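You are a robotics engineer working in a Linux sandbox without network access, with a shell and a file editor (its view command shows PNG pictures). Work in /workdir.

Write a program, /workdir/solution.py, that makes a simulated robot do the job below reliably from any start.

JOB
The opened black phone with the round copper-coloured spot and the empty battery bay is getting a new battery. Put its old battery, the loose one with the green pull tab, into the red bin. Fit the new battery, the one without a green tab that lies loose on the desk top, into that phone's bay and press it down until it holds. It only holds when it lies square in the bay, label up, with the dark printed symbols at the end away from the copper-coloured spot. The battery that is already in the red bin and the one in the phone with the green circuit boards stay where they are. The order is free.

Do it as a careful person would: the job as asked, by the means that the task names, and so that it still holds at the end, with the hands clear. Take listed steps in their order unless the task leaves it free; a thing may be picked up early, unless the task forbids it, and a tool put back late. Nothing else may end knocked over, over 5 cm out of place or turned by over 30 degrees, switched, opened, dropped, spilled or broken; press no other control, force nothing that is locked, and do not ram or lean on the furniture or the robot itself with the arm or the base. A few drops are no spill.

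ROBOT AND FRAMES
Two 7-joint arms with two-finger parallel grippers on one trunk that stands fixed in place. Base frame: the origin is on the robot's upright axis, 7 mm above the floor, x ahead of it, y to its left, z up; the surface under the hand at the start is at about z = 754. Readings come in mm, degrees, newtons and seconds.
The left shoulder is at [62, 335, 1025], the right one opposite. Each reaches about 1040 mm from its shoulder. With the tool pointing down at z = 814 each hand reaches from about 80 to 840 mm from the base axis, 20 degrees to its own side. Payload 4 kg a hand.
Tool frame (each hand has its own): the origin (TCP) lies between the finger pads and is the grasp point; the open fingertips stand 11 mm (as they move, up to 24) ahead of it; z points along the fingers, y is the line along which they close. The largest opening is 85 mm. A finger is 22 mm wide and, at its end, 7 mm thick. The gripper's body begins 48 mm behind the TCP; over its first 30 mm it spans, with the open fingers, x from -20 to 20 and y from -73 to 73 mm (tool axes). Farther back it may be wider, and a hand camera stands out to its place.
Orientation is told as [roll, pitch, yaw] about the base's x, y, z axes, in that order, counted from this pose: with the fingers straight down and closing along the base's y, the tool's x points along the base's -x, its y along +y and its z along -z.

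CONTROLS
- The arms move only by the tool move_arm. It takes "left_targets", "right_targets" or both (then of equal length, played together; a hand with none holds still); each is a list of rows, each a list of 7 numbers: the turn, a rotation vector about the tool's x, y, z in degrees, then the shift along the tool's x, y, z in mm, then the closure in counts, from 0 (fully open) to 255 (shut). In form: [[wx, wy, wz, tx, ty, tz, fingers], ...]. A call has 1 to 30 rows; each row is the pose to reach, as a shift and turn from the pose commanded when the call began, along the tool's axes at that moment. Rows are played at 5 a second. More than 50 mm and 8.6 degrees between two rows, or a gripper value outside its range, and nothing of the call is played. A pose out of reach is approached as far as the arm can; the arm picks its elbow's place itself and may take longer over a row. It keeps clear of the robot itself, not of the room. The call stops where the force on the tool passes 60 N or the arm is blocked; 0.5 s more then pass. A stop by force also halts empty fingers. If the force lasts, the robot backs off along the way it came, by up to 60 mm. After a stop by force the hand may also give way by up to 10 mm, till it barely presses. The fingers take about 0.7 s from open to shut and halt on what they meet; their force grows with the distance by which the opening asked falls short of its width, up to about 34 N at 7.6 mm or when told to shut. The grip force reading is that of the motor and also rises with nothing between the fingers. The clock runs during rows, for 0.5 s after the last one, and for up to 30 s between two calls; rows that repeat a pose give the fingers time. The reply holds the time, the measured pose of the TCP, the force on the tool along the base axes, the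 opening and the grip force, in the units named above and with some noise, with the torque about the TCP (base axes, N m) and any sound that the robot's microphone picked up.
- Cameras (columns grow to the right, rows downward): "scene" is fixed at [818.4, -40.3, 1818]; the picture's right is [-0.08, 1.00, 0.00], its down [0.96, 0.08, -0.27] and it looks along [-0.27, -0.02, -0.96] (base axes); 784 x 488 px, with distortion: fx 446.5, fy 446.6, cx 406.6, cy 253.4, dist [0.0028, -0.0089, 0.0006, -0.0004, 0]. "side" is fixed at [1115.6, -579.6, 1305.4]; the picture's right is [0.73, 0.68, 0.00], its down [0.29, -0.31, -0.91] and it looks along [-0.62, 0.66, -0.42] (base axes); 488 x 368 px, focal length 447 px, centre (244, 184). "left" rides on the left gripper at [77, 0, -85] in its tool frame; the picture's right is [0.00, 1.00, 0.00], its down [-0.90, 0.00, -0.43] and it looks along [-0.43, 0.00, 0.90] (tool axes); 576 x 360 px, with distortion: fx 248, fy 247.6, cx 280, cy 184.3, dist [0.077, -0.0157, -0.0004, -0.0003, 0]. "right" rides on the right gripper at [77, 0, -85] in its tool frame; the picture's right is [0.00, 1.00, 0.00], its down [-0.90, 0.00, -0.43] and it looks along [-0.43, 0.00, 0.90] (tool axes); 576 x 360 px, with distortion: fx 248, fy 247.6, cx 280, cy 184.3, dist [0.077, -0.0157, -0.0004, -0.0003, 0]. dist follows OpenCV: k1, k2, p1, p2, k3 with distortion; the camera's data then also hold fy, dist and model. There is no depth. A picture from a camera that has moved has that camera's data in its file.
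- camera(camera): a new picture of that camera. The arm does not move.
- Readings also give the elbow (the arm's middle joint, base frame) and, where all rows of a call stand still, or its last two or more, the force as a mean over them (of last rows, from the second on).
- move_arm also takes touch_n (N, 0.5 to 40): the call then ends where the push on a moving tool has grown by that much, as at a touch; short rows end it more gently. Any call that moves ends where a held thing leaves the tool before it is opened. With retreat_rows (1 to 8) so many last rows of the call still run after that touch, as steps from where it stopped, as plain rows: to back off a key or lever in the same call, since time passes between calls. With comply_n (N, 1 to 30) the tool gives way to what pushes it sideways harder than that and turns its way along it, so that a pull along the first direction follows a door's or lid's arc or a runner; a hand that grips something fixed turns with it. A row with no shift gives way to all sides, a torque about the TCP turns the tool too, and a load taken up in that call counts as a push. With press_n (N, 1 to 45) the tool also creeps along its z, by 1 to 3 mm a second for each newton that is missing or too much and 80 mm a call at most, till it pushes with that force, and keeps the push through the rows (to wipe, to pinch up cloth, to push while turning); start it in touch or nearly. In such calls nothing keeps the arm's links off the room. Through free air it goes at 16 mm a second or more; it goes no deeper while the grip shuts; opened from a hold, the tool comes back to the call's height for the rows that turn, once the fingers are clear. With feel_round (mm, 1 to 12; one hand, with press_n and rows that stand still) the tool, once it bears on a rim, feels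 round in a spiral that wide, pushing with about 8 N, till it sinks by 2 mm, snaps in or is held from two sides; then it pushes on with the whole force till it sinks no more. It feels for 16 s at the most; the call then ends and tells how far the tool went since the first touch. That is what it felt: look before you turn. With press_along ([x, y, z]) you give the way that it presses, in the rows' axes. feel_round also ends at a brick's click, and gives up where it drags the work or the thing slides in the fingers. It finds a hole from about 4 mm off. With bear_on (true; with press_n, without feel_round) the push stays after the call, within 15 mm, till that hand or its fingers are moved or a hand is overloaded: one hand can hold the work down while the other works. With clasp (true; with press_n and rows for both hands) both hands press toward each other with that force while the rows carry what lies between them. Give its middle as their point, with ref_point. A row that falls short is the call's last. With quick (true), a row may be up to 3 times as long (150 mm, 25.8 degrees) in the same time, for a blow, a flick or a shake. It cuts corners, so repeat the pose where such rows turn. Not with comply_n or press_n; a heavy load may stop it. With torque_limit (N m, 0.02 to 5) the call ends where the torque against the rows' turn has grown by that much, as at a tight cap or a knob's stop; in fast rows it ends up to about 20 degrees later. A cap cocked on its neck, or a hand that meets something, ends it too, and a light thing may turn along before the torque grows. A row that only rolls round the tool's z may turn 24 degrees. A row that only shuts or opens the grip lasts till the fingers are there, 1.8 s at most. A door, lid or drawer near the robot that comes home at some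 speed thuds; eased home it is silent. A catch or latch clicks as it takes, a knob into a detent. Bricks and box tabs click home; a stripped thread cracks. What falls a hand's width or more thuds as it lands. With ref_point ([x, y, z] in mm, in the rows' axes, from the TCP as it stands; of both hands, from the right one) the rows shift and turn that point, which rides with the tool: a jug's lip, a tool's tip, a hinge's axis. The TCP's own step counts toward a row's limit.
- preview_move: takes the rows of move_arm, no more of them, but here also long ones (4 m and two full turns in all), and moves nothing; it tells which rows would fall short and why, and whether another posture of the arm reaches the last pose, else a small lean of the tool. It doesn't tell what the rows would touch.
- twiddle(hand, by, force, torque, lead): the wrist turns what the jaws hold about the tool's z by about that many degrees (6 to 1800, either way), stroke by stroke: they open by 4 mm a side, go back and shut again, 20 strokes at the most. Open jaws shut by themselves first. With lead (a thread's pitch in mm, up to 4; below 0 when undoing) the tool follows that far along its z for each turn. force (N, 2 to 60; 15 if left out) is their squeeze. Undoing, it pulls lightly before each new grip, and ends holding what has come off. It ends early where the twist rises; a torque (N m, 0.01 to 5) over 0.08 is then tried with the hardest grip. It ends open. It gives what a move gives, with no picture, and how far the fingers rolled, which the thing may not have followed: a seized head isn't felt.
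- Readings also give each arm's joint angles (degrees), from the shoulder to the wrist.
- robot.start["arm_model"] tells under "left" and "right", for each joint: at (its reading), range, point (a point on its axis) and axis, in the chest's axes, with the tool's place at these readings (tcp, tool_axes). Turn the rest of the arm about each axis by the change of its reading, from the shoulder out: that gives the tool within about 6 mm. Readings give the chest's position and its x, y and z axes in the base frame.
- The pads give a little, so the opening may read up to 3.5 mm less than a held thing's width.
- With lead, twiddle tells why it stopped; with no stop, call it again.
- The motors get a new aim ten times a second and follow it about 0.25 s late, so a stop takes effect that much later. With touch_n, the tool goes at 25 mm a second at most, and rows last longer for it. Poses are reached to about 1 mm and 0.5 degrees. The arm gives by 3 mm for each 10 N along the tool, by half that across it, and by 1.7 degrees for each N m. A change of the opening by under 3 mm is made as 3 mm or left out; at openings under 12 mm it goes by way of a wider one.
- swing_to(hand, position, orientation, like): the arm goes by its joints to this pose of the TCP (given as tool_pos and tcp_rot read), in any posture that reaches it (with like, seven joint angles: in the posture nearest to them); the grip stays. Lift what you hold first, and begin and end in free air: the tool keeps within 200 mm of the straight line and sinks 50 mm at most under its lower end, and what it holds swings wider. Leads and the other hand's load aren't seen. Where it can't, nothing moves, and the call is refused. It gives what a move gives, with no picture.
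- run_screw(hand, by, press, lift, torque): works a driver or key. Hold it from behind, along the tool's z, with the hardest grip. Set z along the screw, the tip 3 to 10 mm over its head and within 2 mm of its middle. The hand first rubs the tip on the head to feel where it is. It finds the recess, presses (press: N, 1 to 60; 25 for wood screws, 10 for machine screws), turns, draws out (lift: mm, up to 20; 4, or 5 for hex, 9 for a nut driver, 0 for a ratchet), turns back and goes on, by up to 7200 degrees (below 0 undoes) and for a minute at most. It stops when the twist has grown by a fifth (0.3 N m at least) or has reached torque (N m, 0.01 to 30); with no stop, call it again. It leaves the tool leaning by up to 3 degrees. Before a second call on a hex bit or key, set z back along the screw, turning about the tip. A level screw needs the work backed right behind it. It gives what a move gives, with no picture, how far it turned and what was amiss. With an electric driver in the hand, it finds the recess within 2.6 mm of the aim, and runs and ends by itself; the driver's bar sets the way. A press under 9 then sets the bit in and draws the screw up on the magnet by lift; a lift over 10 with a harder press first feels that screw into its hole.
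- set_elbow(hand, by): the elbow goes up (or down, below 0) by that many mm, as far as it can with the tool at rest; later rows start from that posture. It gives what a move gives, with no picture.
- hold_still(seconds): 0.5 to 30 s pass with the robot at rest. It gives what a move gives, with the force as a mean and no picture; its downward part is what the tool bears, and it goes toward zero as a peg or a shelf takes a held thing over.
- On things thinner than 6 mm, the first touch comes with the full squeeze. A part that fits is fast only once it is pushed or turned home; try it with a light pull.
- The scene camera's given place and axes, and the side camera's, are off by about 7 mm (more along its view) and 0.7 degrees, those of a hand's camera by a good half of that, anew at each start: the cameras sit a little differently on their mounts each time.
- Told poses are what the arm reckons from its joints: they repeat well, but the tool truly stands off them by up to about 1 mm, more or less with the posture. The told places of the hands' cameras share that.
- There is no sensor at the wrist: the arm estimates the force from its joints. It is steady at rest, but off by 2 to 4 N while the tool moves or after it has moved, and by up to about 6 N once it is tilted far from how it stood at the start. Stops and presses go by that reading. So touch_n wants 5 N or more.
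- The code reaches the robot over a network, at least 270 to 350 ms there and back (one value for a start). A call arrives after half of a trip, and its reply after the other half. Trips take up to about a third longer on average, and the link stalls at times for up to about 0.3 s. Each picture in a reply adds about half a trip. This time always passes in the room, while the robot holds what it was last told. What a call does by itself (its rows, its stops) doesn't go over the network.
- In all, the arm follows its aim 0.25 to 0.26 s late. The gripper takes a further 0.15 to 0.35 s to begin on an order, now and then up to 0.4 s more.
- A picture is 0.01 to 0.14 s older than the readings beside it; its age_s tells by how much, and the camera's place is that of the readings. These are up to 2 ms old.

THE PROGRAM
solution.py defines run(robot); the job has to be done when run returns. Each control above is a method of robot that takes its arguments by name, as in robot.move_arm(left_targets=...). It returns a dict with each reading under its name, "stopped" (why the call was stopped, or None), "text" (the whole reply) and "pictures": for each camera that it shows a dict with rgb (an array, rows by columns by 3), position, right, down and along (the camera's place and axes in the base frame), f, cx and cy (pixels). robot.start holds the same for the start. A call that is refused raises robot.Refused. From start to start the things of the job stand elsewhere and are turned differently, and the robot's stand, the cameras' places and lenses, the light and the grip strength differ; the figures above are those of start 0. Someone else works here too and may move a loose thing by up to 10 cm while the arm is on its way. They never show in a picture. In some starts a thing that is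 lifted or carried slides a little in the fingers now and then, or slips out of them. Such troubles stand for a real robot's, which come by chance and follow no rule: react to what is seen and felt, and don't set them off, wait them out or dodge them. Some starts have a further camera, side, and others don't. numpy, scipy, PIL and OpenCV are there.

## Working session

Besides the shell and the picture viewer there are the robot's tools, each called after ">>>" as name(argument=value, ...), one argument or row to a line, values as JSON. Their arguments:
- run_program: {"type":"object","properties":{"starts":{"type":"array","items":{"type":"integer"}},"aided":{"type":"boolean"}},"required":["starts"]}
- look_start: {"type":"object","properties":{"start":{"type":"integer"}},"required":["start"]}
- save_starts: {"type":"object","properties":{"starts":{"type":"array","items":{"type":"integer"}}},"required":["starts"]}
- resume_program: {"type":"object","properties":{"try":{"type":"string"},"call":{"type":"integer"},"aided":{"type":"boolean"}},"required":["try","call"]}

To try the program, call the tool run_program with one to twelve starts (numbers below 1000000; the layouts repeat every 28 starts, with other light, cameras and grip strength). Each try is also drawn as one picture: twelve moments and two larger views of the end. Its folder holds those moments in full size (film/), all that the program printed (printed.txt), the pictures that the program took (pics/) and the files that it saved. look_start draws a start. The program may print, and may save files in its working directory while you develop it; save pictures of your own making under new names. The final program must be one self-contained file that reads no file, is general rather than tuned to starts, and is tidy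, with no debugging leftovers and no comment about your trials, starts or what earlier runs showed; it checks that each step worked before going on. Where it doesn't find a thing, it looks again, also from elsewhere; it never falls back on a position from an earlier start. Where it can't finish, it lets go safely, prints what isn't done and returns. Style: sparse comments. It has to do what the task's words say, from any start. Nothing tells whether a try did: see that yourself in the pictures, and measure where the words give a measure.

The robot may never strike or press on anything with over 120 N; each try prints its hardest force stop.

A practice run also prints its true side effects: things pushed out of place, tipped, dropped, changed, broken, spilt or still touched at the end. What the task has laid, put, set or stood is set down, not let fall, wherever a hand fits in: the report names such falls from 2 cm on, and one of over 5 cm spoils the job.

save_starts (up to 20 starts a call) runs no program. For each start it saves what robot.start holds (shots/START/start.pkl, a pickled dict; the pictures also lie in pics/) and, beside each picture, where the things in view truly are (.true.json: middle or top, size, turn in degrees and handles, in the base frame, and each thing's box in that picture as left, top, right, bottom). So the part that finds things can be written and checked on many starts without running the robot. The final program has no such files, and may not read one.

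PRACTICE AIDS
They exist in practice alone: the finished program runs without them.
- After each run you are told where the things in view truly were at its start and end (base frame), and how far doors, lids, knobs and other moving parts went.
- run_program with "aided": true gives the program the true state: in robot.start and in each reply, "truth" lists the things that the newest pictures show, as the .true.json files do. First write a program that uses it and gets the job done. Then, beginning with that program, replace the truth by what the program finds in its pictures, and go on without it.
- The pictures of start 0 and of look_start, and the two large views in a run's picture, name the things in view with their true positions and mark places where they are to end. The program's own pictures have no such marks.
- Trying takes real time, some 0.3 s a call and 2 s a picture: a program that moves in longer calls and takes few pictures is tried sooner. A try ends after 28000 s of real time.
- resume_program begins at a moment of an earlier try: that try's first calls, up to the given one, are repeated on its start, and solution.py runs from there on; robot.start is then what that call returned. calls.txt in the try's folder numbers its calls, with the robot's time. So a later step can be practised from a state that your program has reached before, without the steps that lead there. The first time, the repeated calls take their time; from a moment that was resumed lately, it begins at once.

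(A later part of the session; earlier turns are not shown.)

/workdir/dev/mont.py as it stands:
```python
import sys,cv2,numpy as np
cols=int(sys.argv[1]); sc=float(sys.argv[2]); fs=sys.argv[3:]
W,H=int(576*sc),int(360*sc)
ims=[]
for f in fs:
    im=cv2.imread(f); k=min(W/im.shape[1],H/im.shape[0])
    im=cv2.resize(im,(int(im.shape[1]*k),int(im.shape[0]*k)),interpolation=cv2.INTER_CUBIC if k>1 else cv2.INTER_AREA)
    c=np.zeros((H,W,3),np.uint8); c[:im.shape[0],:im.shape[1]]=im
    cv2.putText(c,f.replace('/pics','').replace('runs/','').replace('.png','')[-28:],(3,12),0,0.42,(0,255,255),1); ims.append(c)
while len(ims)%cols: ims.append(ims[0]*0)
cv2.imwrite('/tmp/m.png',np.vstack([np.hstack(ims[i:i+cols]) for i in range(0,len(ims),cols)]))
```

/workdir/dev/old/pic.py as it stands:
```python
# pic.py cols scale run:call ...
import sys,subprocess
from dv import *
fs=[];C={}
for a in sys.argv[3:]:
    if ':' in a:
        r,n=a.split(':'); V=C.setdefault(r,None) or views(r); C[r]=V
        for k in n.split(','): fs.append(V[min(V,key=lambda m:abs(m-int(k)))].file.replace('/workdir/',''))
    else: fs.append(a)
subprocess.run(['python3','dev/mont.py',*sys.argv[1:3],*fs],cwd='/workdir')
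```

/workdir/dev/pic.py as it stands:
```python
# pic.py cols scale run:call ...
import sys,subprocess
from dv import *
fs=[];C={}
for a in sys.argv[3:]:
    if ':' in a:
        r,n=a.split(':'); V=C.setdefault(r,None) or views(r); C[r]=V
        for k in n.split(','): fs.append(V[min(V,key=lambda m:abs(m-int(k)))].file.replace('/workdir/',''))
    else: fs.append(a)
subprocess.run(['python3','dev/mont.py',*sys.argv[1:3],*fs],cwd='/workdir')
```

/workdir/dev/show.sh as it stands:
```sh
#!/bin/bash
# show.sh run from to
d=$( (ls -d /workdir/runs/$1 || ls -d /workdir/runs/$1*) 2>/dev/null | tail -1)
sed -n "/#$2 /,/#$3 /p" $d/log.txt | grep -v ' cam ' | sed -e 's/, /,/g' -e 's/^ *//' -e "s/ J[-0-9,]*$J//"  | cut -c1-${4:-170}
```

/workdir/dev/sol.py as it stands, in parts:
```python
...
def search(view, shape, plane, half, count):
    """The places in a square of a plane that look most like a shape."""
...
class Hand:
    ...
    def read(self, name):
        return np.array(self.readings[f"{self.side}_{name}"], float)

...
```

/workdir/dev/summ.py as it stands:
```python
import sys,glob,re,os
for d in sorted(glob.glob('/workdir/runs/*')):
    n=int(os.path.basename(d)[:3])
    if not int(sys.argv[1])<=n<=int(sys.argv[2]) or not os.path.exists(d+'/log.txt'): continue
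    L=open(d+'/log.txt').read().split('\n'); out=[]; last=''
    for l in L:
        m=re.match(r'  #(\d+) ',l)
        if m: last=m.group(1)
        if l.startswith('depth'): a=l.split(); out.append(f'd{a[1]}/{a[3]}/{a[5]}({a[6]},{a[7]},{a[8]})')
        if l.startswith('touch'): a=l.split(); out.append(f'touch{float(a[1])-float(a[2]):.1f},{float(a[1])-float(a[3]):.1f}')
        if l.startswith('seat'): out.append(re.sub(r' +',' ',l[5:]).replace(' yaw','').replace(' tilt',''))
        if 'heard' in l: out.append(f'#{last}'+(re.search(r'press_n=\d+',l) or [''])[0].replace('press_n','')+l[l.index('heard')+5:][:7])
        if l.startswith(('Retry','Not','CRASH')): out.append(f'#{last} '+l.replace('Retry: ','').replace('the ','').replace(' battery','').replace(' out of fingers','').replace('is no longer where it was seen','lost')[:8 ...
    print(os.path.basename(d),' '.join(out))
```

>>> run_program(
  starts=[28,29,30,31,32,33,34,35],
  aided=true,
)

```text
start 28: the program ran to its end; ended at 355 s after 192 calls; force stops 0; side effects: none; picture: runs/035_start28/film.png
truly, at the start (base frame, mm): green-tab battery middle [509.0, 153.0, 759.0], turned -87.0 degrees; red battery bin middle [834.0, -42.0, 822.0], turned -88.0 degrees; opened black phone middle [397.0, 15.0, 763.0], turned -27.0 degrees; needle cap middle [525.0, -264.0, 875.0], turned -87.0 degrees; spirit bottle cap middle [584.0, 244.0, 862.0], turned -87.0 degrees; needle bottle middle [525.0, -264.0, 811.0], turned -87.0 degrees; steel tweezers middle [420.0, -201.0, 764.0], turned -65.0 degrees; tweezer leg middle [415.0, -209.0, 764.0], turned to -0.0 degrees (shut 0.0, open 4.0); grey back shell middle [434.0, -103.0, 763.0], turned -75.0 degrees; board cover middle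 [422.0, 63.0, 766.0], turned -27.0 degrees; glass spirit bottle middle [584.0, 244.0, 811.0], turned -87.0 degrees; green battery pull tab middle [517.0, 130.0, 762.0], turned to 7.9 degrees (shut 0.0, open 150.0); flat pry tool middle [407.0, -250.0, 761.0], turned -61.0 degrees; silicone repair mat middle [491.0, -116.0, 760.0], turned -87.0 degrees; cased phone middle [419.0, 252.0, 762.0], turned -99.0 degrees; orange toothbrush middle [481.0, -296.0, 770.0], turned 91.0 degrees
truly, at the end (base frame, mm): green-tab battery middle [809.0, -61.0, 768.0], turned -128.0 degrees; red battery bin middle [834.0, -42.0, 822.0], turned -88.0 degrees; opened black phone middle [397.0, 15.0, 763.0], turned -27.0 degrees; needle cap middle [525.0, -264.0, 875.0], turned -87.0 degrees; spirit bottle cap middle [584.0, 244.0, 862.0], turned -87.0 degrees; needle bottle middle [525.0, -264.0, 811.0], turned -87.0 degrees; grey phone case middle [422.0, 361.0, 762.0], turned -82.0 degrees; glue tube middle [410.0, -373.0, 764.0], turned -90.0 degrees; orange toothbrush middle [481.0, -296.0, 770.0], turned 91.0 degrees; wipe sachet middle [412.0, -321.0, 761.0], turned -86.0 degrees; blue opening pick middle [486.0, -319.0, 760.0], turned 113.0 degrees; glass spirit bottle middle [584.0, 244.0, 811.0], turned -87.0 degrees; heat plate middle [512.0, -522.0, 798.0], turned -87.0 degrees; computer mouse middle [562.0, 343.0, 772.0], turned -59.0 degrees; left mouse button middle [582.0, 369.0, 776.0], slid to -0.0 (shut 0.0, open 1.0); mouse wheel middle [588.0, 359.0, 776.0], turned to -0.0 degrees (shut 0.0, open 360.0)
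truly, parts that move: tweezer leg turns from 0 (shut) to 4 (open) degrees: -0 at the start, -0 to -0 on the way, -0 at the end; green battery pull tab turns from 0 (shut) to 150 (open) degrees: 7.9 at the start, 7.2 to 7.9 on the way, 7.2 at the end; left mouse button slides from 0 (shut) to 1 (open) mm: -0 at the start, -0 to -0 on the way, -0 at the end; mouse wheel turns from 0 (shut) to 360 (open) degrees: -0 at the start, -0 to -0 on the way, -0 at the end; right mouse button slides from 0 (shut) to 1 (open) mm: -0 at the start, -0 to -0 on the way, -0 at the end; precision screwdriver swivel cap turns from 0 (shut) to 360 (open) degrees: -0 at the start, -0 to -0 on the way, -0 at the end; pad plus key slides from 0 (shut) to 2 (open) mm: -0 at the start, -0 to -0 on the way, -0 at the end; pad Enter key slides from 0 (shut) to 2 (open) mm: -0 at the start, -0 to -0 on the way, -0 at the end
Retry: the new battery slipped out of the fingers
Retry: the new battery slipped out of the fingers

start 29: the program ran to its end; ended at 255 s after 135 calls; force stops 0; side effects: none; picture: runs/035_start29/film.png
truly, at the start (base frame, mm): green-tab battery middle [513.0, 133.0, 763.0], turned -93.0 degrees; red battery bin middle [819.0, -92.0, 826.0], turned -94.0 degrees; opened black phone middle [389.0, 6.0, 767.0], turned -33.0 degrees; needle cap middle [491.0, -284.0, 879.0], turned -93.0 degrees; spirit bottle cap middle [597.0, 216.0, 866.0], turned -93.0 degrees; needle bottle middle [491.0, -284.0, 815.0], turned -93.0 degrees; steel tweezers middle [392.0, -211.0, 768.0], turned -71.0 degrees; tweezer leg middle [386.0, -218.0, 768.0], turned to -0.0 degrees (shut 0.0, open 4.0); glass spirit bottle middle [597.0, 216.0, 815.0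], turned -93.0 degrees; flat pry tool middle [374.0, -258.0, 765.0], turned -67.0 degrees; board cover middle [419.0, 52.0, 770.0], turned -33.0 degrees; cased phone middle [434.0, 240.0, 766.0], turned -105.0 degrees; green battery pull tab middle [519.0, 109.0, 766.0], turned to 7.9 degrees (shut 0.0, open 150.0); grey back shell middle [416.0, -115.0, 767.0], turned -81.0 degrees; orange toothbrush middle [444.0, -311.0, 774.0], turned 85.0 degrees; silicone repair mat middle [470.0, -133.0, 764.0], turned -93.0 degrees
truly, at the end (base frame, mm): green-tab battery middle [790.0, -110.0, 771.0], turned -127.0 degrees; red battery bin middle [820.0, -91.0, 826.0], turned -93.0 degrees; opened black phone middle [390.0, 6.0, 767.0], turned -33.0 degrees; needle cap middle [491.0, -284.0, 879.0], turned -93.0 degrees; needle bottle middle [491.0, -284.0, 815.0], turned -93.0 degrees; spirit bottle cap middle [597.0, 216.0, 866.0], turned -93.0 degrees; grey phone case middle [447.0, 348.0, 766.0], turned -88.0 degrees; orange toothbrush middle [444.0, -311.0, 774.0], turned 85.0 degrees; blue opening pick middle [447.0, -335.0, 764.0], turned 107.0 degrees; glue tube middle [366.0, -381.0, 768.0], turned -96.0 degrees; blue opening pick middle [508.0, -389.0, 762.0], turned -53.0 degrees; wipe sachet middle [372.0, -330.0, 765.0], turned -92.0 degrees; heat plate middle [453.0, -540.0, 803.0], turned -93.0 degrees; board holder jaw middle [603.0, -297.0, 790.0], slid to -0.0 (shut 0.0, open 26.0); white phone plug middle [362.0, 302.0, 763.0], turned 90.0 degrees; computer mouse middle [584.0, 317.0, 776.0], turned -65.0 degrees
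truly, parts that move: tweezer leg turns from 0 (shut) to 4 (open) degrees: -0 at the start, -0 to -0 on the way, -0 at the end; green battery pull tab turns from 0 (shut) to 150 (open) degrees: 7.9 at the start, 7.1 to 7.9 on the way, 7.1 at the end; left mouse button slides from 0 (shut) to 1 (open) mm: -0 at the start, -0 to -0 on the way, -0 at the end; mouse wheel turns from 0 (shut) to 360 (open) degrees: -0 at the start, -0 to -0 on the way, -0 at the end; board holder jaw slides from 0 (shut) to 26 (open) mm: -0 at the start, -0 to -0 on the way, -0 at the end; precision screwdriver swivel cap turns from 0 (shut) to 360 (open) degrees: -0 at the start, -0 to -0 on the way, -0 at the end; pad Enter key slides from 0 (shut) to 2 (open) mm: -0 at the start, -0 to -0 on the way, -0 at the end; pad plus key slides from 0 (shut) to 2 (open) mm: -0 at the start, -0 to -0 on the way, -0 at the end

start 30: the program ran to its end; ended at 275 s after 136 calls; force stops 0; side effects: none; picture: runs/035_start30/film.png
truly, at the start (base frame, mm): green-tab battery middle [535.0, 158.0, 755.0], turned -87.0 degrees; red battery bin middle [860.0, -38.0, 817.0], turned -88.0 degrees; opened black phone middle [423.0, 19.0, 758.0], turned -27.0 degrees; spirit bottle cap middle [610.0, 248.0, 858.0], turned -87.0 degrees; board cover middle [449.0, 68.0, 761.0], turned -27.0 degrees; cased phone middle [446.0, 257.0, 757.0], turned -100.0 degrees; green battery pull tab middle [543.0, 134.0, 758.0], turned to 7.9 degrees (shut 0.0, open 150.0); glass spirit bottle middle [610.0, 248.0, 806.0], turned -87.0 degrees; charging port middle [584.0, 76.0, 756.0], turned -70.0 degrees; precision screwdriver middle [523.0, 5.0, 761.0], turned -59.0 degrees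; white phone plug middle [369.0, 312.0, 755.0], turned 96.0 degrees; SIM tray middle [475.0, -22.0, 756.0], turned -32.0 degrees; charging port middle [585.0, 55.0, 756.0], turned -87.0 degrees; SIM card middle [471.0, -30.0, 756.0], turned -32.0 degrees; speaker cover middle [392.0, -41.0, 761.0], turned -27.0 degrees; charging port middle [586.0, 35.0, 756.0], turned -68.0 degrees
truly, at the end (base frame, mm): green-tab battery middle [847.0, -62.0, 763.0], turned -112.0 degrees; red battery bin middle [861.0, -38.0, 817.0], turned -88.0 degrees; opened black phone middle [429.0, 18.0, 758.0], turned -26.0 degrees; needle cap middle [551.0, -260.0, 870.0], turned -87.0 degrees; spirit bottle cap middle [610.0, 248.0, 858.0], turned -87.0 degrees; needle bottle middle [551.0, -260.0, 807.0], turned -87.0 degrees; grey phone case middle [449.0, 365.0, 757.0], turned -82.0 degrees; glue tube middle [436.0, -368.0, 760.0], turned -90.0 degrees; wipe sachet middle [437.0, -317.0, 756.0], turned -86.0 degrees; orange toothbrush middle [507.0, -291.0, 765.0], turned 91.0 degrees; blue opening pick middle [512.0, -315.0, 756.0], turned 113.0 degrees; heat plate middle [537.0, -518.0, 794.0], turned -87.0 degrees; white phone plug middle [369.0, 312.0, 755.0], turned 96.0 degrees; heat plate dial middle [422.0, -535.0, 790.0], turned to 0.0 degrees (shut 0.0, open 240.0); cased phone middle [446.0, 257.0, 757.0], turned -100.0 degrees; glass spirit bottle middle [610.0, 248.0, 806.0], turned -87.0 degrees
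truly, parts that move: green battery pull tab turns from 0 (shut) to 150 (open) degrees: 7.9 at the start, 7.3 to 7.9 on the way, 7.3 at the end; left mouse button slides from 0 (shut) to 1 (open) mm: -0 at the start, -0 to -0 on the way, -0 at the end; mouse wheel turns from 0 (shut) to 360 (open) degrees: -0 at the start, -0 to -0 on the way, -0 at the end; right mouse button slides from 0 (shut) to 1 (open) mm: -0 at the start, -0 to -0 on the way, -0 at the end; record book cover turns from 0 (shut) to 185 (open) degrees: -0 at the start, -0 to -0 on the way, -0 at the end; heat plate dial turns from 0 (shut) to 240 (open) degrees: 0 at the start, 0 to 0 on the way, 0 at the end; precision screwdriver swivel cap turns from 0 (shut) to 360 (open) degrees: -0 at the start, -0 to -0 on the way, -0 at the end; pad Enter key slides from 0 (shut) to 2 (open) mm: -0 at the start, -0 to -0 on the way, -0 at the end
Retry: the new battery slipped out of the fingers

start 31: the program ran to its end; ended at 250 s after 130 calls; force stops 0; side effects: none; picture: runs/035_start31/film.png
truly, at the start (base frame, mm): green-tab battery middle [497.0, 156.0, 764.0], turned -92.0 degrees; red battery bin middle [805.0, -66.0, 827.0], turned -93.0 degrees; opened black phone middle [374.0, 27.0, 768.0], turned -32.0 degrees; needle cap middle [478.0, -262.0, 880.0], turned -92.0 degrees; spirit bottle cap middle [580.0, 240.0, 867.0], turned -92.0 degrees; board cover middle [404.0, 73.0, 771.0], turned -32.0 degrees; needle bottle middle [478.0, -262.0, 816.0], turned -92.0 degrees; grey back shell middle [401.0, -93.0, 769.0], turned -80.0 degrees; steel tweezers middle [378.0, -189.0, 769.0], turned -70.0 degrees; tweezer leg middle [373.0, -197.0, 769.0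], turned to -0.0 degrees (shut 0.0, open 4.0); speaker cover middle [338.0, -30.0, 771.0], turned -32.0 degrees; green battery pull tab middle [504.0, 132.0, 768.0], turned to 7.9 degrees (shut 0.0, open 150.0); SIM tray middle [423.0, -19.0, 766.0], turned -37.0 degrees; flat pry tool middle [361.0, -237.0, 766.0], turned -66.0 degrees; precision screwdriver middle [472.0, 5.0, 771.0], turned -64.0 degrees; SIM card middle [417.0, -26.0, 766.0], turned -37.0 degrees
truly, at the end (base frame, mm): green-tab battery middle [776.0, -82.0, 773.0], turned -133.0 degrees; red battery bin middle [805.0, -67.0, 827.0], turned -93.0 degrees; opened black phone middle [375.0, 28.0, 768.0], turned -32.0 degrees; needle cap middle [478.0, -262.0, 880.0], turned -92.0 degrees; spirit bottle cap middle [580.0, 240.0, 867.0], turned -92.0 degrees; needle bottle middle [478.0, -262.0, 816.0], turned -92.0 degrees; grey phone case middle [429.0, 370.0, 767.0], turned -87.0 degrees; heat plate middle [442.0, -517.0, 804.0], turned -92.0 degrees; orange toothbrush middle [432.0, -289.0, 775.0], turned 86.0 degrees; blue opening pick middle [435.0, -313.0, 765.0], turned 108.0 degrees; blue opening pick middle [496.0, -366.0, 763.0], turned -52.0 degrees; glass spirit bottle middle [580.0, 240.0, 816.0], turned -92.0 degrees; boom lamp switch middle [657.0, -435.0, 837.0], turned to -12.0 degrees (shut -12.0, open 12.0); glue tube middle [354.0, -360.0, 769.0], turned -95.0 degrees; computer mouse middle [567.0, 341.0, 778.0], turned -64.0 degrees; left mouse button middle [589.0, 365.0, 782.0], slid to -0.0 (shut 0.0, open 1.0)
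truly, parts that move: tweezer leg turns from 0 (shut) to 4 (open) degrees: -0 at the start, -0 to -0 on the way, -0 at the end; green battery pull tab turns from 0 (shut) to 150 (open) degrees: 7.9 at the start, 7.3 to 7.9 on the way, 7.3 at the end; left mouse button slides from 0 (shut) to 1 (open) mm: -0 at the start, -0 to -0 on the way, -0 at the end; mouse wheel turns from 0 (shut) to 360 (open) degrees: -0 at the start, -0 to -0 on the way, -0 at the end; right mouse button slides from 0 (shut) to 1 (open) mm: -0 at the start, -0 to -0 on the way, -0 at the end; boom lamp switch turns from -12 (shut) to 12 (open) degrees: -12 at the start, -12 to -12 on the way, -12 at the end; precision screwdriver swivel cap turns from 0 (shut) to 360 (open) degrees: -0 at the start, -0 to -0 on the way, -0 at the end; pad Enter key slides from 0 (shut) to 2 (open) mm: -0 at the start, -0 to -0 on the way, -0 at the end

start 32: the program ran to its end; ended at 355 s after 191 calls; force stops 0; side effects: none; picture: runs/035_start32/film.png
truly, at the start (base frame, mm): green-tab battery middle [514.0, 200.0, 759.0], turned -87.0 degrees; red battery bin middle [839.0, 3.0, 822.0], turned -88.0 degrees; opened black phone middle [402.0, 62.0, 763.0], turned -28.0 degrees; needle cap middle [529.0, -218.0, 875.0], turned -87.0 degrees; spirit bottle cap middle [590.0, 290.0, 862.0], turned -87.0 degrees; cased phone middle [425.0, 299.0, 762.0], turned -100.0 degrees; needle bottle middle [529.0, -218.0, 811.0], turned -87.0 degrees; board cover middle [427.0, 110.0, 766.0], turned -28.0 degrees; glass spirit bottle middle [590.0, 290.0, 811.0], turned -87.0 degrees; green battery pull tab middle [522.0, 177.0, 762.0], turned to 7.9 degrees (shut 0.0,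 open 150.0); white phone plug middle [349.0, 355.0, 759.0], turned 95.0 degrees; steel tweezers middle [424.0, -154.0, 764.0], turned -65.0 degrees; tweezer leg middle [419.0, -161.0, 764.0], turned to -0.0 degrees (shut 0.0, open 4.0); flat pry tool middle [410.0, -202.0, 761.0], turned -61.0 degrees; grey back shell middle [439.0, -56.0, 763.0], turned -75.0 degrees; grey phone case middle [429.0, 408.0, 762.0], turned -83.0 degrees
truly, at the end (base frame, mm): green-tab battery middle [811.0, -16.0, 768.0], turned -129.0 degrees; red battery bin middle [839.0, 3.0, 822.0], turned -88.0 degrees; opened black phone middle [403.0, 63.0, 763.0], turned -28.0 degrees; spirit bottle cap middle [590.0, 290.0, 862.0], turned -87.0 degrees; needle cap middle [529.0, -218.0, 875.0], turned -87.0 degrees; heat plate middle [514.0, -475.0, 799.0], turned -87.0 degrees; heat plate dial middle [399.0, -493.0, 795.0], turned to 0.0 degrees (shut 0.0, open 240.0); glass spirit bottle middle [590.0, 290.0, 811.0], turned -87.0 degrees; grey phone case middle [429.0, 408.0, 762.0], turned -83.0 degrees; needle bottle middle [529.0, -218.0, 811.0], turned -87.0 degrees; glue tube middle [414.0, -325.0, 764.0], turned -90.0 degrees; cased phone middle [425.0, 299.0, 762.0], turned -100.0 degrees; lamp boom middle [345.0, -656.0, 1244.0], turned to 100.0 degrees (shut 0.0, open 100.0); wipe sachet middle [415.0, -274.0, 761.0], turned -86.0 degrees; computer mouse middle [569.0, 390.0, 772.0], turned -60.0 degrees; blue opening pick middle [490.0, -272.0, 760.0], turned 113.0 degrees
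truly, parts that move: green battery pull tab turns from 0 (shut) to 150 (open) degrees: 7.9 at the start, 7.2 to 7.9 on the way, 7.2 at the end; tweezer leg turns from 0 (shut) to 4 (open) degrees: -0 at the start, -0 to -0 on the way, -0 at the end; left mouse button slides from 0 (shut) to 1 (open) mm: -0 at the start, -0 to -0 on the way, -0 at the end; mouse wheel turns from 0 (shut) to 360 (open) degrees: -0 at the start, -0 to -0 on the way, -0 at the end; right mouse button slides from 0 (shut) to 1 (open) mm: -0 at the start, -0 to -0 on the way, -0 at the end; heat plate dial turns from 0 (shut) to 240 (open) degrees: 0 at the start, 0 to 0 on the way, 0 at the end; lamp boom turns from 0 (shut) to 100 (open) degrees: 100 at the start, 100 to 100 on the way, 100 at the end; precision screwdriver swivel cap turns from 0 (shut) to 360 (open) degrees: -0 at the start, -0 to -0 on the way, -0 at the end
Retry: the new battery slipped out of the fingers
Retry: the new battery slipped out of the fingers

start 33: the program ran to its end; ended at 256 s after 136 calls; force stops 0; side effects: none; picture: runs/035_start33/film.png
truly, at the start (base frame, mm): green-tab battery middle [487.0, 116.0, 770.0], turned -94.0 degrees; red battery bin middle [788.0, -115.0, 832.0], turned -95.0 degrees; opened black phone middle [361.0, -9.0, 773.0], turned -34.0 degrees; needle cap middle [456.0, -301.0, 885.0], turned -94.0 degrees; spirit bottle cap middle [572.0, 197.0, 873.0], turned -94.0 degrees; needle bottle middle [456.0, -301.0, 822.0], turned -94.0 degrees; steel tweezers middle [358.0, -226.0, 775.0], turned -72.0 degrees; tweezer leg middle [352.0, -233.0, 775.0], turned to -0.0 degrees (shut 0.0, open 4.0); grey back shell middle [384.0, -130.0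, 774.0], turned -82.0 degrees; glass spirit bottle middle [572.0, 197.0, 821.0], turned -94.0 degrees; silicone repair mat middle [438.0, -149.0, 770.0], turned -94.0 degrees; flat pry tool middle [340.0, -273.0, 772.0], turned -68.0 degrees; orange toothbrush middle [409.0, -327.0, 780.0], turned 84.0 degrees; earpiece speaker middle [509.0, -236.0, 771.0], turned -94.0 degrees; earpiece speaker middle [513.0, -184.0, 771.0], turned -100.0 degrees; precision screwdriver swivel cap middle [482.0, -89.0, 777.0], turned to -0.0 degrees (shut 0.0, open 360.0)
truly, at the end (base frame, mm): green-tab battery middle [767.0, -137.0, 778.0], turned -121.0 degrees; red battery bin middle [788.0, -116.0, 832.0], turned -95.0 degrees; opened black phone middle [361.0, -9.0, 773.0], turned -34.0 degrees; needle cap middle [456.0, -301.0, 885.0], turned -94.0 degrees; needle bottle middle [456.0, -301.0, 822.0], turned -94.0 degrees; spirit bottle cap middle [572.0, 197.0, 873.0], turned -94.0 degrees; orange toothbrush middle [409.0, -327.0, 780.0], turned 84.0 degrees; grey phone case middle [425.0, 332.0, 772.0], turned -89.0 degrees; board holder jaw middle [567.0, -316.0, 796.0], slid to -0.0 (shut 0.0, open 26.0); blue opening pick middle [411.0, -351.0, 771.0], turned 106.0 degrees; blue opening pick middle [471.0, -406.0, 768.0], turned -54.0 degrees; boom lamp switch middle [629.0, -480.0, 842.0], turned to -12.0 degrees (shut -12.0, open 12.0); round board holder middle [562.0, -316.0, 787.0], turned -94.0 degrees; left mouse button middle [584.0, 322.0, 787.0], slid to -0.0 (shut 0.0, open 1.0); computer mouse middle [562.0, 299.0, 783.0], turned -66.0 degrees; mouse wheel middle [589.0, 311.0, 786.0], turned to -0.0 degrees (shut 0.0, open 360.0)
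truly, parts that move: tweezer leg turns from 0 (shut) to 4 (open) degrees: -0 at the start, -0 to -0 on the way, -0 at the end; precision screwdriver swivel cap turns from 0 (shut) to 360 (open) degrees: -0 at the start, -0 to -0 on the way, -0 at the end; left mouse button slides from 0 (shut) to 1 (open) mm: -0 at the start, -0 to -0 on the way, -0 at the end; mouse wheel turns from 0 (shut) to 360 (open) degrees: -0 at the start, -0 to -0 on the way, -0 at the end; right mouse button slides from 0 (shut) to 1 (open) mm: -0 at the start, -0 to -0 on the way, -0 at the end; board holder jaw slides from 0 (shut) to 26 (open) mm: -0 at the start, -0 to -0 on the way, -0 at the end; boom lamp switch turns from -12 (shut) to 12 (open) degrees: -12 at the start, -12 to -12 on the way, -12 at the end; pad plus key slides from 0 (shut) to 2 (open) mm: -0 at the start, -0 to -0 on the way, -0 at the end

start 34: the program ran to its end; ended at 472 s after 241 calls; force stops 0; side effects: none; picture: runs/035_start34/film.png
truly, at the start (base frame, mm): green-tab battery middle [502.0, 183.0, 758.0], turned -90.0 degrees; red battery bin middle [820.0, -25.0, 821.0], turned -91.0 degrees; opened black phone middle [385.0, 49.0, 762.0], turned -30.0 degrees; needle cap middle [501.0, -235.0, 873.0], turned -90.0 degrees; spirit bottle cap middle [581.0, 270.0, 861.0], turned -90.0 degrees; needle bottle middle [501.0, -235.0, 810.0], turned -90.0 degrees; tweezer leg middle [393.0, -174.0, 763.0], turned to -0.0 degrees (shut 0.0, open 4.0); glass spirit bottle middle [581.0, 270.0, 810.0], turned -90.0 degrees; steel tweezers middle [399.0, -167.0, 763.0], turned -68.0 degrees; flat pry tool middle [384.0, -215.0, 760.0], turned -64.0 degrees; orange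 toothbrush middle [456.0, -264.0, 769.0], turned 88.0 degrees; cased phone middle [417.0, 286.0, 761.0], turned -102.0 degrees; board cover middle [412.0, 97.0, 765.0], turned -30.0 degrees; green battery pull tab middle [510.0, 159.0, 761.0], turned to 7.9 degrees (shut 0.0, open 150.0); grey back shell middle [418.0, -70.0, 762.0], turned -78.0 degrees; wipe sachet middle [386.0, -287.0, 759.0], turned -89.0 degrees
truly, at the end (base frame, mm): green-tab battery middle [791.0, -44.0, 766.0], turned -130.0 degrees; red battery bin middle [819.0, -25.0, 821.0], turned -90.0 degrees; opened black phone middle [386.0, 49.0, 762.0], turned -30.0 degrees; needle cap middle [501.0, -236.0, 873.0], turned -90.0 degrees; spirit bottle cap middle [581.0, 270.0, 861.0], turned -90.0 degrees; needle bottle middle [501.0, -236.0, 810.0], turned -90.0 degrees; heat plate middle [477.0, -492.0, 797.0], turned -90.0 degrees; glass spirit bottle middle [581.0, 270.0, 810.0], turned -90.0 degrees; grey phone case middle [425.0, 394.0, 761.0], turned -85.0 degrees; glue tube middle [382.0, -338.0, 763.0], turned -93.0 degrees; orange toothbrush middle [456.0, -266.0, 769.0], turned 88.0 degrees; blue opening pick middle [460.0, -289.0, 759.0], turned 110.0 degrees; heat plate dial middle [361.0, -505.0, 793.0], turned to 0.0 degrees (shut 0.0, open 240.0); cased phone middle [417.0, 286.0, 761.0], turned -102.0 degrees; blue opening pick middle [524.0, -338.0, 756.0], turned -50.0 degrees; computer mouse middle [564.0, 371.0, 771.0], turned -62.0 degrees
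truly, parts that move: tweezer leg turns from 0 (shut) to 4 (open) degrees: -0 at the start, -0 to -0 on the way, -0 at the end; green battery pull tab turns from 0 (shut) to 150 (open) degrees: 7.9 at the start, -0 to 7.9 on the way, 2.8 at the end; left mouse button slides from 0 (shut) to 1 (open) mm: -0 at the start, -0 to -0 on the way, -0 at the end; mouse wheel turns from 0 (shut) to 360 (open) degrees: -0 at the start, -0 to -0 on the way, -0 at the end; right mouse button slides from 0 (shut) to 1 (open) mm: -0 at the start, -0 to -0 on the way, -0 at the end; heat plate dial turns from 0 (shut) to 240 (open) degrees: 0 at the start, 0 to 0 on the way, 0 at the end; precision screwdriver swivel cap turns from 0 (shut) to 360 (open) degrees: -0 at the start, -0 to -0 on the way, 0 at the end; pad Enter key slides from 0 (shut) to 2 (open) mm: -0 at the start, -0 to -0 on the way, -0 at the end
Retry: the fingers did not get round the old battery
Retry: the fingers did not get round the old battery
Retry: the fingers did not get round the old battery

start 35: the program ran to its end; ended at 258 s after 135 calls; force stops 0; side effects: none; picture: runs/035_start35/film.png
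truly, at the start (base frame, mm): green-tab battery middle [525.0, 154.0, 770.0], turned -89.0 degrees; red battery bin middle [844.0, -52.0, 832.0], turned -90.0 degrees; opened black phone middle [409.0, 19.0, 773.0], turned -29.0 degrees; spirit bottle cap middle [603.0, 241.0, 873.0], turned -89.0 degrees; board cover middle [435.0, 66.0, 776.0], turned -29.0 degrees; glass spirit bottle middle [603.0, 241.0, 821.0], turned -89.0 degrees; cased phone middle [439.0, 255.0, 772.0], turned -101.0 degrees; green battery pull tab middle [532.0, 130.0, 773.0], turned to 7.9 degrees (shut 0.0, open 150.0); needle cap middle [527.0, -264.0, 885.0], turned -89.0 degrees; white phone plug middle [364.0, 314.0, 770.0], turned 94.0 degrees; precision screwdriver middle [508.0, 2.0, 776.0], turned -61.0 degrees; SIM tray middle [459.0, -24.0, 771.0], turned -34.0 degrees; grey phone case middle [446.0, 364.0, 772.0], turned -84.0 degrees; SIM card middle [454.0, -32.0, 771.0], turned -34.0 degrees; speaker cover middle [375.0, -41.0, 776.0], turned -29.0 degrees; grey back shell middle [442.0, -100.0, 774.0], turned -77.0 degrees
truly, at the end (base frame, mm): green-tab battery middle [817.0, -73.0, 778.0], turned -124.0 degrees; red battery bin middle [844.0, -52.0, 832.0], turned -90.0 degrees; opened black phone middle [409.0, 19.0, 773.0], turned -29.0 degrees; needle cap middle [527.0, -264.0, 885.0], turned -89.0 degrees; spirit bottle cap middle [603.0, 241.0, 873.0], turned -89.0 degrees; needle bottle middle [527.0, -264.0, 821.0], turned -89.0 degrees; grey phone case middle [446.0, 364.0, 772.0], turned -84.0 degrees; glue tube middle [409.0, -368.0, 775.0], turned -92.0 degrees; orange toothbrush middle [483.0, -294.0, 780.0], turned 89.0 degrees; blue opening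 pick middle [487.0, -318.0, 770.0], turned 111.0 degrees; wipe sachet middle [412.0, -317.0, 771.0], turned -88.0 degrees; heat plate middle [505.0, -522.0, 809.0], turned -89.0 degrees; white phone plug middle [364.0, 314.0, 770.0], turned 94.0 degrees; cased phone middle [439.0, 255.0, 772.0], turned -101.0 degrees; glass spirit bottle middle [603.0, 241.0, 821.0], turned -89.0 degrees; blue opening pick middle [551.0, -368.0, 768.0], turned -49.0 degrees
truly, parts that move: green battery pull tab turns from 0 (shut) to 150 (open) degrees: 7.9 at the start, 7.3 to 7.9 on the way, 7.3 at the end; left mouse button slides from 0 (shut) to 1 (open) mm: -0 at the start, -0 to -0 on the way, -0 at the end; mouse wheel turns from 0 (shut) to 360 (open) degrees: -0 at the start, -0 to -0 on the way, -0 at the end; right mouse button slides from 0 (shut) to 1 (open) mm: -0 at the start, -0 to -0 on the way, -0 at the end; record book cover turns from 0 (shut) to 185 (open) degrees: -0 at the start, -0 to -0 on the way, -0 at the end; precision screwdriver swivel cap turns from 0 (shut) to 360 (open) degrees: -0 at the start, -0 to -0 on the way, -0 at the end; pad plus key slides from 0 (shut) to 2 (open) mm: -0 at the start, -0 to -0 on the way, -0 at the end; pad minus key slides from 0 (shut) to 2 (open) mm: -0 at the start, -0 to -0 on the way, -0 at the end
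```

```bash
cd /workdir/dev && python3 summ.py 35 35; ./show.sh 035_start34 90 241 130 | grep  'TRUE gr\|Retry\|TOUCH\|press_n\|depth' | sed 's/stopped in row.*//' | head -60
```

```text
035_start28 d4.9/0.0/0.43(0,0,0) #54 new slipped; d4.3/0.12/-0.68(0,0,0) #81 new slipped; d5.8/0.0/-0.38(0,0,0) <[-0.09 -0.3 1.28] 2.23 0.4> #126=12: snap <[-0.01 0.02 0.12] 2.19 0.1> d5.2/0.0/0.02(180,0,0)
035_start29 d5.2/0.0/0.3(0,0,0) <[ 0.09 -0.02 1.43] 0.02 0.3> #73=12: snap <[-0.22 -0.02 0.32] 0.05 0.4> d5.2/0.0/0.07(180,0,0)
035_start30 d4.8/0.0/0.27(0,0,0) #59 new slipped; <[-0.01 -0.09 1.05] -0.39 0.2> #71=22: snap <[-0.03 0.04 0.06] -0.38 0.1> d2.2/0.0/0.16(180,0,0) d4.1/0.0/-0.05(180,0,-20)
035_start31 d5.9/0.0/-0.16(0,0,0) <[-0.41 0.18 1.6 ] 1.15 0.4> #71=12: snap <[-0.11 -0.07 0.31] 1.16 0.4> d4.3/0.0/-0.04(180,0,0)
035_start32 d2.9/0.0/-0.06(0,0,0) #67 new slipped; d4.5/0.0/-0.18(0,0,0) #92 new slipped; d4.7/0.0/-0.23(0,0,0) <[-0.2 0.14 1.01] 0.71 0.4> #142=22: snap <[ 0.03 0.02 -0.21] 0.70 0.3> d5.0/0.0/-0.06(180,0,0)
035_start33 d3.4/0.0/0.05(0,0,0) <[-0.12 -0.18 1.47] -0.28 0.4> #70=12: snap <[-0.05 -0.04 0.31] -0.20 0.4> d2.4/0.0/0.07(180,0,0) d4.1/0.0/0.22(180,0,-20)
035_start34 d4.6/0.0/-0.12(0,0,0) <[-0.07 -0.22 1.5 ] 0.19 0.6> #71=22: snap <[-0.11 -0.13 0.32] 0.23 0.6> d3.1/0.0/-0.22(180,0,0) #114: thud #122 fingers did not get round old; d3.4/0.0/0.27(180,0,0) #149: thud #158 fingers did not get round old; d2.8/0.0/-0.18(180,0,0) d2.7/0.0/-0.06(180,0,-20) d2.6/0.0/0.29(180,0,20) #195 fingers did not get round old; d5.2/0.0/0.09(180,0,0)
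035_start35 d4.4/0.0/0.25(0,0,0) <[-0.05 0.12 1.26] -0.35 0.2> #75=12: snap <[0.1 0.01 0.06] -0.33 0.2> d4.7/0.0/0.14(180,0,0)
#108 t210.1 l [501.1,183.5,774.2] [0.0,-0.1,-179.3] F [0.0,0.1,2.8] w 61.9 6.5 touch_n=6.0 
depth 3.1 slope 0.0 side -0.22 180 0 0
TRUE green-tab battery [503.0,179.0,758.0] -90.0 0
TRUE green-tab battery [504.0,180.0,758.0] -90.0 0
TRUE green-tab battery [503.0,177.0,758.0] -90.0 0
#121 t233.4 l [493.1,166.6,784.1] [-0.1,-0.1,-179.4] F [3.1,0.2,2.5] w 0.0 19.7 touch_n=6.0 
#122 t235.7 l [485.7,153.2,784.2] [-0.2,0.2,-179.3] F [6.3,4.3,6.4] w 0.0 17.4 press_n=7
TRUE green-tab battery [501.0,171.0,758.0] -90.0 0
Retry: the fingers did not get round the old battery
#145 t281.9 l [499.9,170.5,774.0] [0.5,0.1,-179.4] F [2.4,0.4,1.8] w 69.3 0.5 touch_n=6.0 
depth 3.4 slope 0.0 side 0.27 180 0 0
TRUE green-tab battery [501.0,171.0,758.0] -90.0 1
TRUE green-tab battery [501.0,169.0,758.0] -90.0 0
#157 t304.1 l [487.3,160.9,784.2] [0.6,0.2,-179.0] F [3.0,0.6,2.6] w 0.0 19.2 touch_n=6.0 
#158 t306.4 l [477.8,150.4,783.9] [0.4,0.6,-179.0] F [6.3,3.8,6.6] w 0.0 16.7 press_n=7
Retry: the fingers did not get round the old battery
#182 t353.8 l [499.3,170.7,774.6] [0.1,0.1,-179.5] F [1.2,0.5,1.6] w 68.9 0.0 touch_n=6.0 
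depth 2.8 slope 0.0 side -0.18 180 0 0
#185 t360.6 l [479.7,168.9,774.7] [0.2,0.1,-179.5] F [1.7,0.4,3.4] w 69.3 0.2 touch_n=6.0 
depth 2.7 slope 0.0 side -0.06 180 0 -20
#188 t367.8 l [519.3,169.6,774.8] [0.1,0.1,-179.5] F [0.4,3.4,1.6] w 68.9 0.1 touch_n=6.0 
depth 2.6 slope 0.0 side 0.29 180 0 20
#194 t379.4 l [499.2,181.5,783.8] [0.0,0.1,-179.5] F [2.5,-0.8,-0.3] w 0.0 16.6 touch_n=6.0 
#195 t381.6 l [499.7,198.1,784.1] [0.2,0.1,-179.6] F [1.5,-2.5,6.8] w 0.0 19.7 press_n=7
TRUE green-tab battery [501.0,179.0,758.0] -90.0 0
Retry: the fingers did not get round the old battery
TRUE green-tab battery [501.0,180.0,758.0] -90.0 0
depth 5.2 slope 0.0 side 0.09 180 0 0
TRUE green-tab battery [501.0,180.0,785.0] -90.0 0
TRUE green-tab battery [602.0,-24.0,784.0] -131.0 0
TRUE green-tab battery [789.0,-41.0,851.0] -131.0 20
TRUE green-tab battery [789.0,-41.0,790.0] -131.0 20
#234 t457.8 l [784.7,-37.6,790.1] [-0.5,19.9,139.1] F [1.1,0.4,-0.4] w 61.9 26.6 touch_n=6.0 
TRUE green-tab battery [790.0,-42.0,775.0] -131.0 15
TRUE green-tab battery [791.0,-44.0,766.0] -130.0 3
```

```bash
cd /workdir/dev && ./show.sh 035_start34 103 123 130 | grep -v 'TRUE red\|TRUE open'; ./show.sh 035_start34 142 151 130 | grep -v 'TRUE red\|TRUE open'; python3 pic.py 2 1 035_start34:105,142,179,216
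```

```text
measure_battery <[501.22 183.22 760.96] yaw 0.34 tilt 1.0>
#104 t203.0 l [501.0,183.6,794.8] [-0.3,-0.2,-179.8] F [2.3,-1.0,1.7] w 85.0 0.0 touch_n=8
measure_battery <[500.98 183.6  760.56] yaw 0.71 tilt 0.3>
#106 t205.4 l [501.0,184.0,788.3] [-0.3,-0.2,-179.3] F [2.5,0.2,1.4] w 85.0 0.1
#107 t206.8 l [500.9,184.1,788.2] [-0.3,-0.2,-179.3] F [2.4,0.4,1.3] w 69.3 0.0
#108 t210.1 l [501.1,183.5,774.2] [0.0,-0.1,-179.3] F [0.0,0.1,2.8] w 61.9 6.5 touch_n=6.0 stopped in row 12 (left hand): TOUCH
depth 3.1 slope 0.0 side -0.22 180 0 0
#109 t211.8 l [500.8,183.0,774.0] [0.0,0.0,-179.4] F [2.6,0.2,-1.0] w 69.3 0.0
#110 t213.4 l [500.7,184.3,777.0] [0.0,0.0,-179.4] F [1.9,-0.5,-0.4] w 69.3 0.0
#111 t215.1 l [500.9,183.8,776.6] [0.0,0.0,-179.4] F [2.6,1.0,-0.3] w 69.3 0.1
#112 t216.6 l [500.9,183.8,776.7] [0.0,0.0,-179.4] F [2.4,1.1,-0.2] w 65.1 0.2
#113 t218.2 l [500.9,183.7,776.8] [0.0,0.0,-179.4] F [2.5,0.7,0.0] w 62.3 0.1
#114 t219.7 l [501.8,183.3,778.7] [0.2,0.2,-179.3] F [3.4,1.4,5.1] w 59.5 1.0 heard: thud
TRUE green-tab battery [503.0,179.0,758.0] -90.0 0
#115 t222.6 l [502.8,183.2,781.2] [-0.1,0.3,-179.4] F [2.1,3.0,5.7] w 48.3 0.1
TRUE green-tab battery [504.0,180.0,758.0] -90.0 0
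#116 t224.5 l [502.4,182.4,779.5] [0.2,0.3,-179.4] F [0.1,-1.1,0.1] w 69.3 0.0
TRUE green-tab battery [503.0,177.0,758.0] -90.0 0
#117 t226.5 l [501.0,183.4,801.6] [-0.1,-0.1,-179.3] F [1.4,1.9,0.3] w 69.3 0.1
measure_battery <[502.37 177.09 760.92] yaw 0.37 tilt 0.5>
#119 t229.1 l [501.0,183.4,801.5] [-0.1,-0.1,-179.4] F [1.6,1.9,0.4] w 0.0 19.3
#120 t231.1 l [493.6,167.0,792.8] [-0.1,-0.1,-179.4] F [2.4,1.6,0.9] w 0.0 19.4 touch_n=8
#121 t233.4 l [493.1,166.6,784.1] [-0.1,-0.1,-179.4] F [3.1,0.2,2.5] w 0.0 19.7 touch_n=6.0 stopped in row 7 (left hand): TOUCH
#122 t235.7 l [485.7,153.2,784.2] [-0.2,0.2,-179.3] F [6.3,4.3,6.4] w 0.0 17.4 press_n=7
TRUE green-tab battery [501.0,171.0,758.0] -90.0 0
Retry: the fingers did not get round the old battery
#123 t238.8 l [484.3,151.5,938.0] [-0.1,0.0,-179.4] F [2.6,-0.3,0.4] w 0.0 19.7
measure_battery <[499.36 171.39 760.63] yaw 0.57 tilt 0.2>
#143 t277.0 l [499.6,171.1,788.7] [-0.1,-0.1,-179.4] F [2.0,-1.7,1.3] w 85.0 0.1
#144 t278.4 l [499.7,171.1,788.9] [-0.1,0.0,-179.4] F [2.0,-1.7,1.2] w 68.9 0.1
#145 t281.9 l [499.9,170.5,774.0] [0.5,0.1,-179.4] F [2.4,0.4,1.8] w 69.3 0.5 touch_n=6.0 stopped in row 12 (left hand): TOUCH
depth 3.4 slope 0.0 side 0.27 180 0 0
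#146 t283.5 l [499.3,171.2,776.1] [0.4,0.1,-179.5] F [2.2,-0.4,0.6] w 69.3 0.0
#147 t285.1 l [499.3,171.2,776.2] [0.4,0.1,-179.5] F [2.3,-0.3,0.6] w 66.1 0.1
#148 t286.6 l [499.4,171.1,776.4] [0.4,0.1,-179.5] F [3.1,0.3,0.9] w 63.3 0.0
#149 t288.8 l [500.3,172.4,778.5] [0.7,0.2,-179.3] F [1.5,3.7,8.9] w 59.1 10.6 heard: thud
TRUE green-tab battery [501.0,171.0,758.0] -90.0 1
#150 t291.8 l [500.5,176.5,781.4] [0.7,0.3,-179.0] F [1.1,-0.4,-0.3] w 51.4 0.0 stopped in row 1 (left hand): the held thing left 
TRUE green-tab battery [501.0,169.0,758.0] -90.0 0
#151 t293.5 l [500.6,176.8,781.3] [0.6,0.3,-179.0] F [2.1,-0.5,-0.2] w 68.2 0.0
```

View /tmp/m.png

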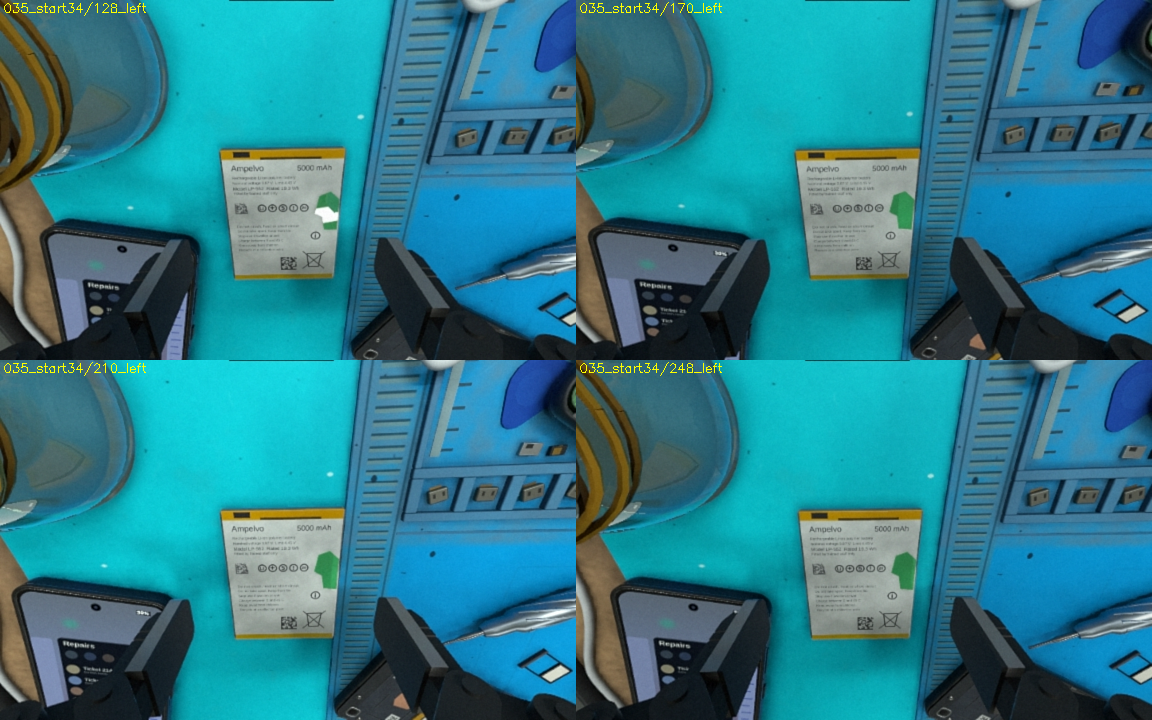

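```bash
cd /workdir/dev && cat > dp.py <<'EOF'
import glob,re,os,sys
from sol import fingertip
for d in sorted(glob.glob('/workdir/runs/*')):
    n=int(os.path.basename(d)[:3])
    if n<int(sys.argv[1]) or not os.path.exists(d+'/log.txt'): continue
    L=open(d+'/log.txt').read().split('\n'); out=[]
    for i,l in enumerate(L):
        if l.startswith('  #'): last=l
        if l.startswith('depth'):
            w,f=map(float,re.search(r' w (\S+) (\S+)',last).groups()); a=l.split()
            rest=[x for x in L[i+1:i+40] if x.startswith(('held','depth','Retry'))]
            out.append(f"{a[1]}/s{a[3]}/w{w:.0f}/f{f:.0f}/{rest[0][0] if rest else '?'}".replace('/s0.0/','/'))
    if out: print(os.path.basename(d)[:3]+os.path.basename(d)[9:],*out)
EOF
python3 dp.py 18
```

```text
01814 4.5/w69/f0/h 5.1/w70/f1/h 3.7/w69/f0/h
01815 4.0/w70/f1/h 3.8/w69/f0/h 3.2/w70/f0/h 4.1/s0.12/w70/f2/h 4.4/w69/f1/h 5.5/s0.16/w70/f0/h 7.1/s0.01/w70/f0/h 7.2/s0.02/w70/f0/h 7.0/s0.01/w70/f1/h
01816 3.9/w69/f0/h 4.9/w69/f0/h 5.1/w70/f1/h 5.1/w70/f2/h 8.0/w69/f0/h
0187 6.2/w70/f0/h 5.9/w70/f1/h 5.7/w70/f0/h 5.0/w70/f1/h 8.0/s0.04/w69/f0/h 5.6/w70/f1/h 6.5/s0.06/w70/f1/h
0188 4.0/w69/f3/h 5.3/w70/f1/h 6.9/s0.01/w70/f1/h 4.4/w70/f1/h
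0189 4.6/w69/f0/h 3.8/w69/f0/h 3.9/w70/f0/h 4.2/w69/f0/h 8.1/s0.04/w69/f0/h
01916 6.8/s0.06/w70/f2/h 7.0/s0.06/w70/f1/h 3.6/w69/f1/h
02017 4.2/w69/f0/h 3.2/w70/f1/h 3.3/w70/f0/h 3.7/w70/f0/h 7.8/w69/f0/h
02018 4.9/w70/f0/h 4.8/w70/f2/h
02019 2.4/w62/f4/R 4.6/w69/f0/h 3.8/w70/f2/h 3.7/w70/f1/h 3.9/w70/f2/h 6.5/s0.15/w70/f0/h 0.1/s0.06/w69/f1/d 4.7/s0.06/w69/f0/h 0.3/s0.06/w70/f1/d 5.9/s0.06/w69/f0/h 0.3/s0.06/w69/f1/d 6.1/s0.06/w70/f2/h 0.8/s0.06/w70/f0/d 6.1/s0.06/w70/f1/h
02020 5.5/w70/f1/h 4.7/w70/f2/h
02021 4.7/w69/f0/h 4.7/w69/f0/h 5.3/s0.08/w70/f1/h 3.2/w69/f0/h 7.7/s0.08/w69/f0/h 3.9/s0.06/w69/f0/h
02022 4.5/w69/f0/h 4.9/w70/f2/h
02023 5.1/w69/f0/h 4.6/w70/f2/h
02024 4.0/w69/f0/h 4.4/w69/f0/h 7.5/s0.02/w69/f0/h 6.5/s0.01/w70/f0/h 4.3/w70/f1/h 4.6/w70/f2/h
02025 3.7/w69/f0/h 5.7/w70/f1/h
02026 5.3/w69/f1/h 5.7/w69/f1/h 5.7/w69/f1/h 4.6/w69/f1/h
02027 5.3/w69/f0/h 3.1/w69/f0/h
0219 8.0/s0.09/w69/f0/R
02212 4.8/s0.06/w70/f1/h
02318 5.4/w70/f1/h
02320 5.4/w69/f0/h
02322 4.8/w69/f0/h
02323 3.7/w69/f0/h
02325 3.5/w70/f0/h
02422 7.0/s0.5/w70/f1/h
02518 8.2/s0.11/w69/f0/h
02623 7.6/s0.53/w69/f0/h
02725 8.1/s0.58/w69/f0/h
0299 7.8/s0.07/w69/f0/R
0319 8.3/s0.06/w69/f0/h
03420 6.7/s0.01/w69/f0/h
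03528 4.9/w70/f2/h 4.3/s0.12/w70/f1/h 5.8/w70/f1/h 5.2/w70/f0/h
03529 5.2/w70/f1/h 5.2/w70/f1/h
03530 4.8/w70/f1/h 2.2/w62/f4/d 4.1/w69/f0/h
03531 5.9/w70/f2/h 4.3/w69/f0/h
03532 2.9/w69/f0/h 4.5/w70/f1/h 4.7/w70/f2/h 5.0/w70/f1/h
03533 3.4/w70/f0/h 2.4/w62/f6/d 4.1/w69/f1/h
03534 4.6/w70/f0/h 3.1/w62/f6/R 3.4/w69/f0/R 2.8/w69/f0/d 2.7/w69/f0/d 2.6/w69/f0/R 5.2/w69/f0/h
03535 4.4/w70/f2/h 4.7/w69/f0/h
```

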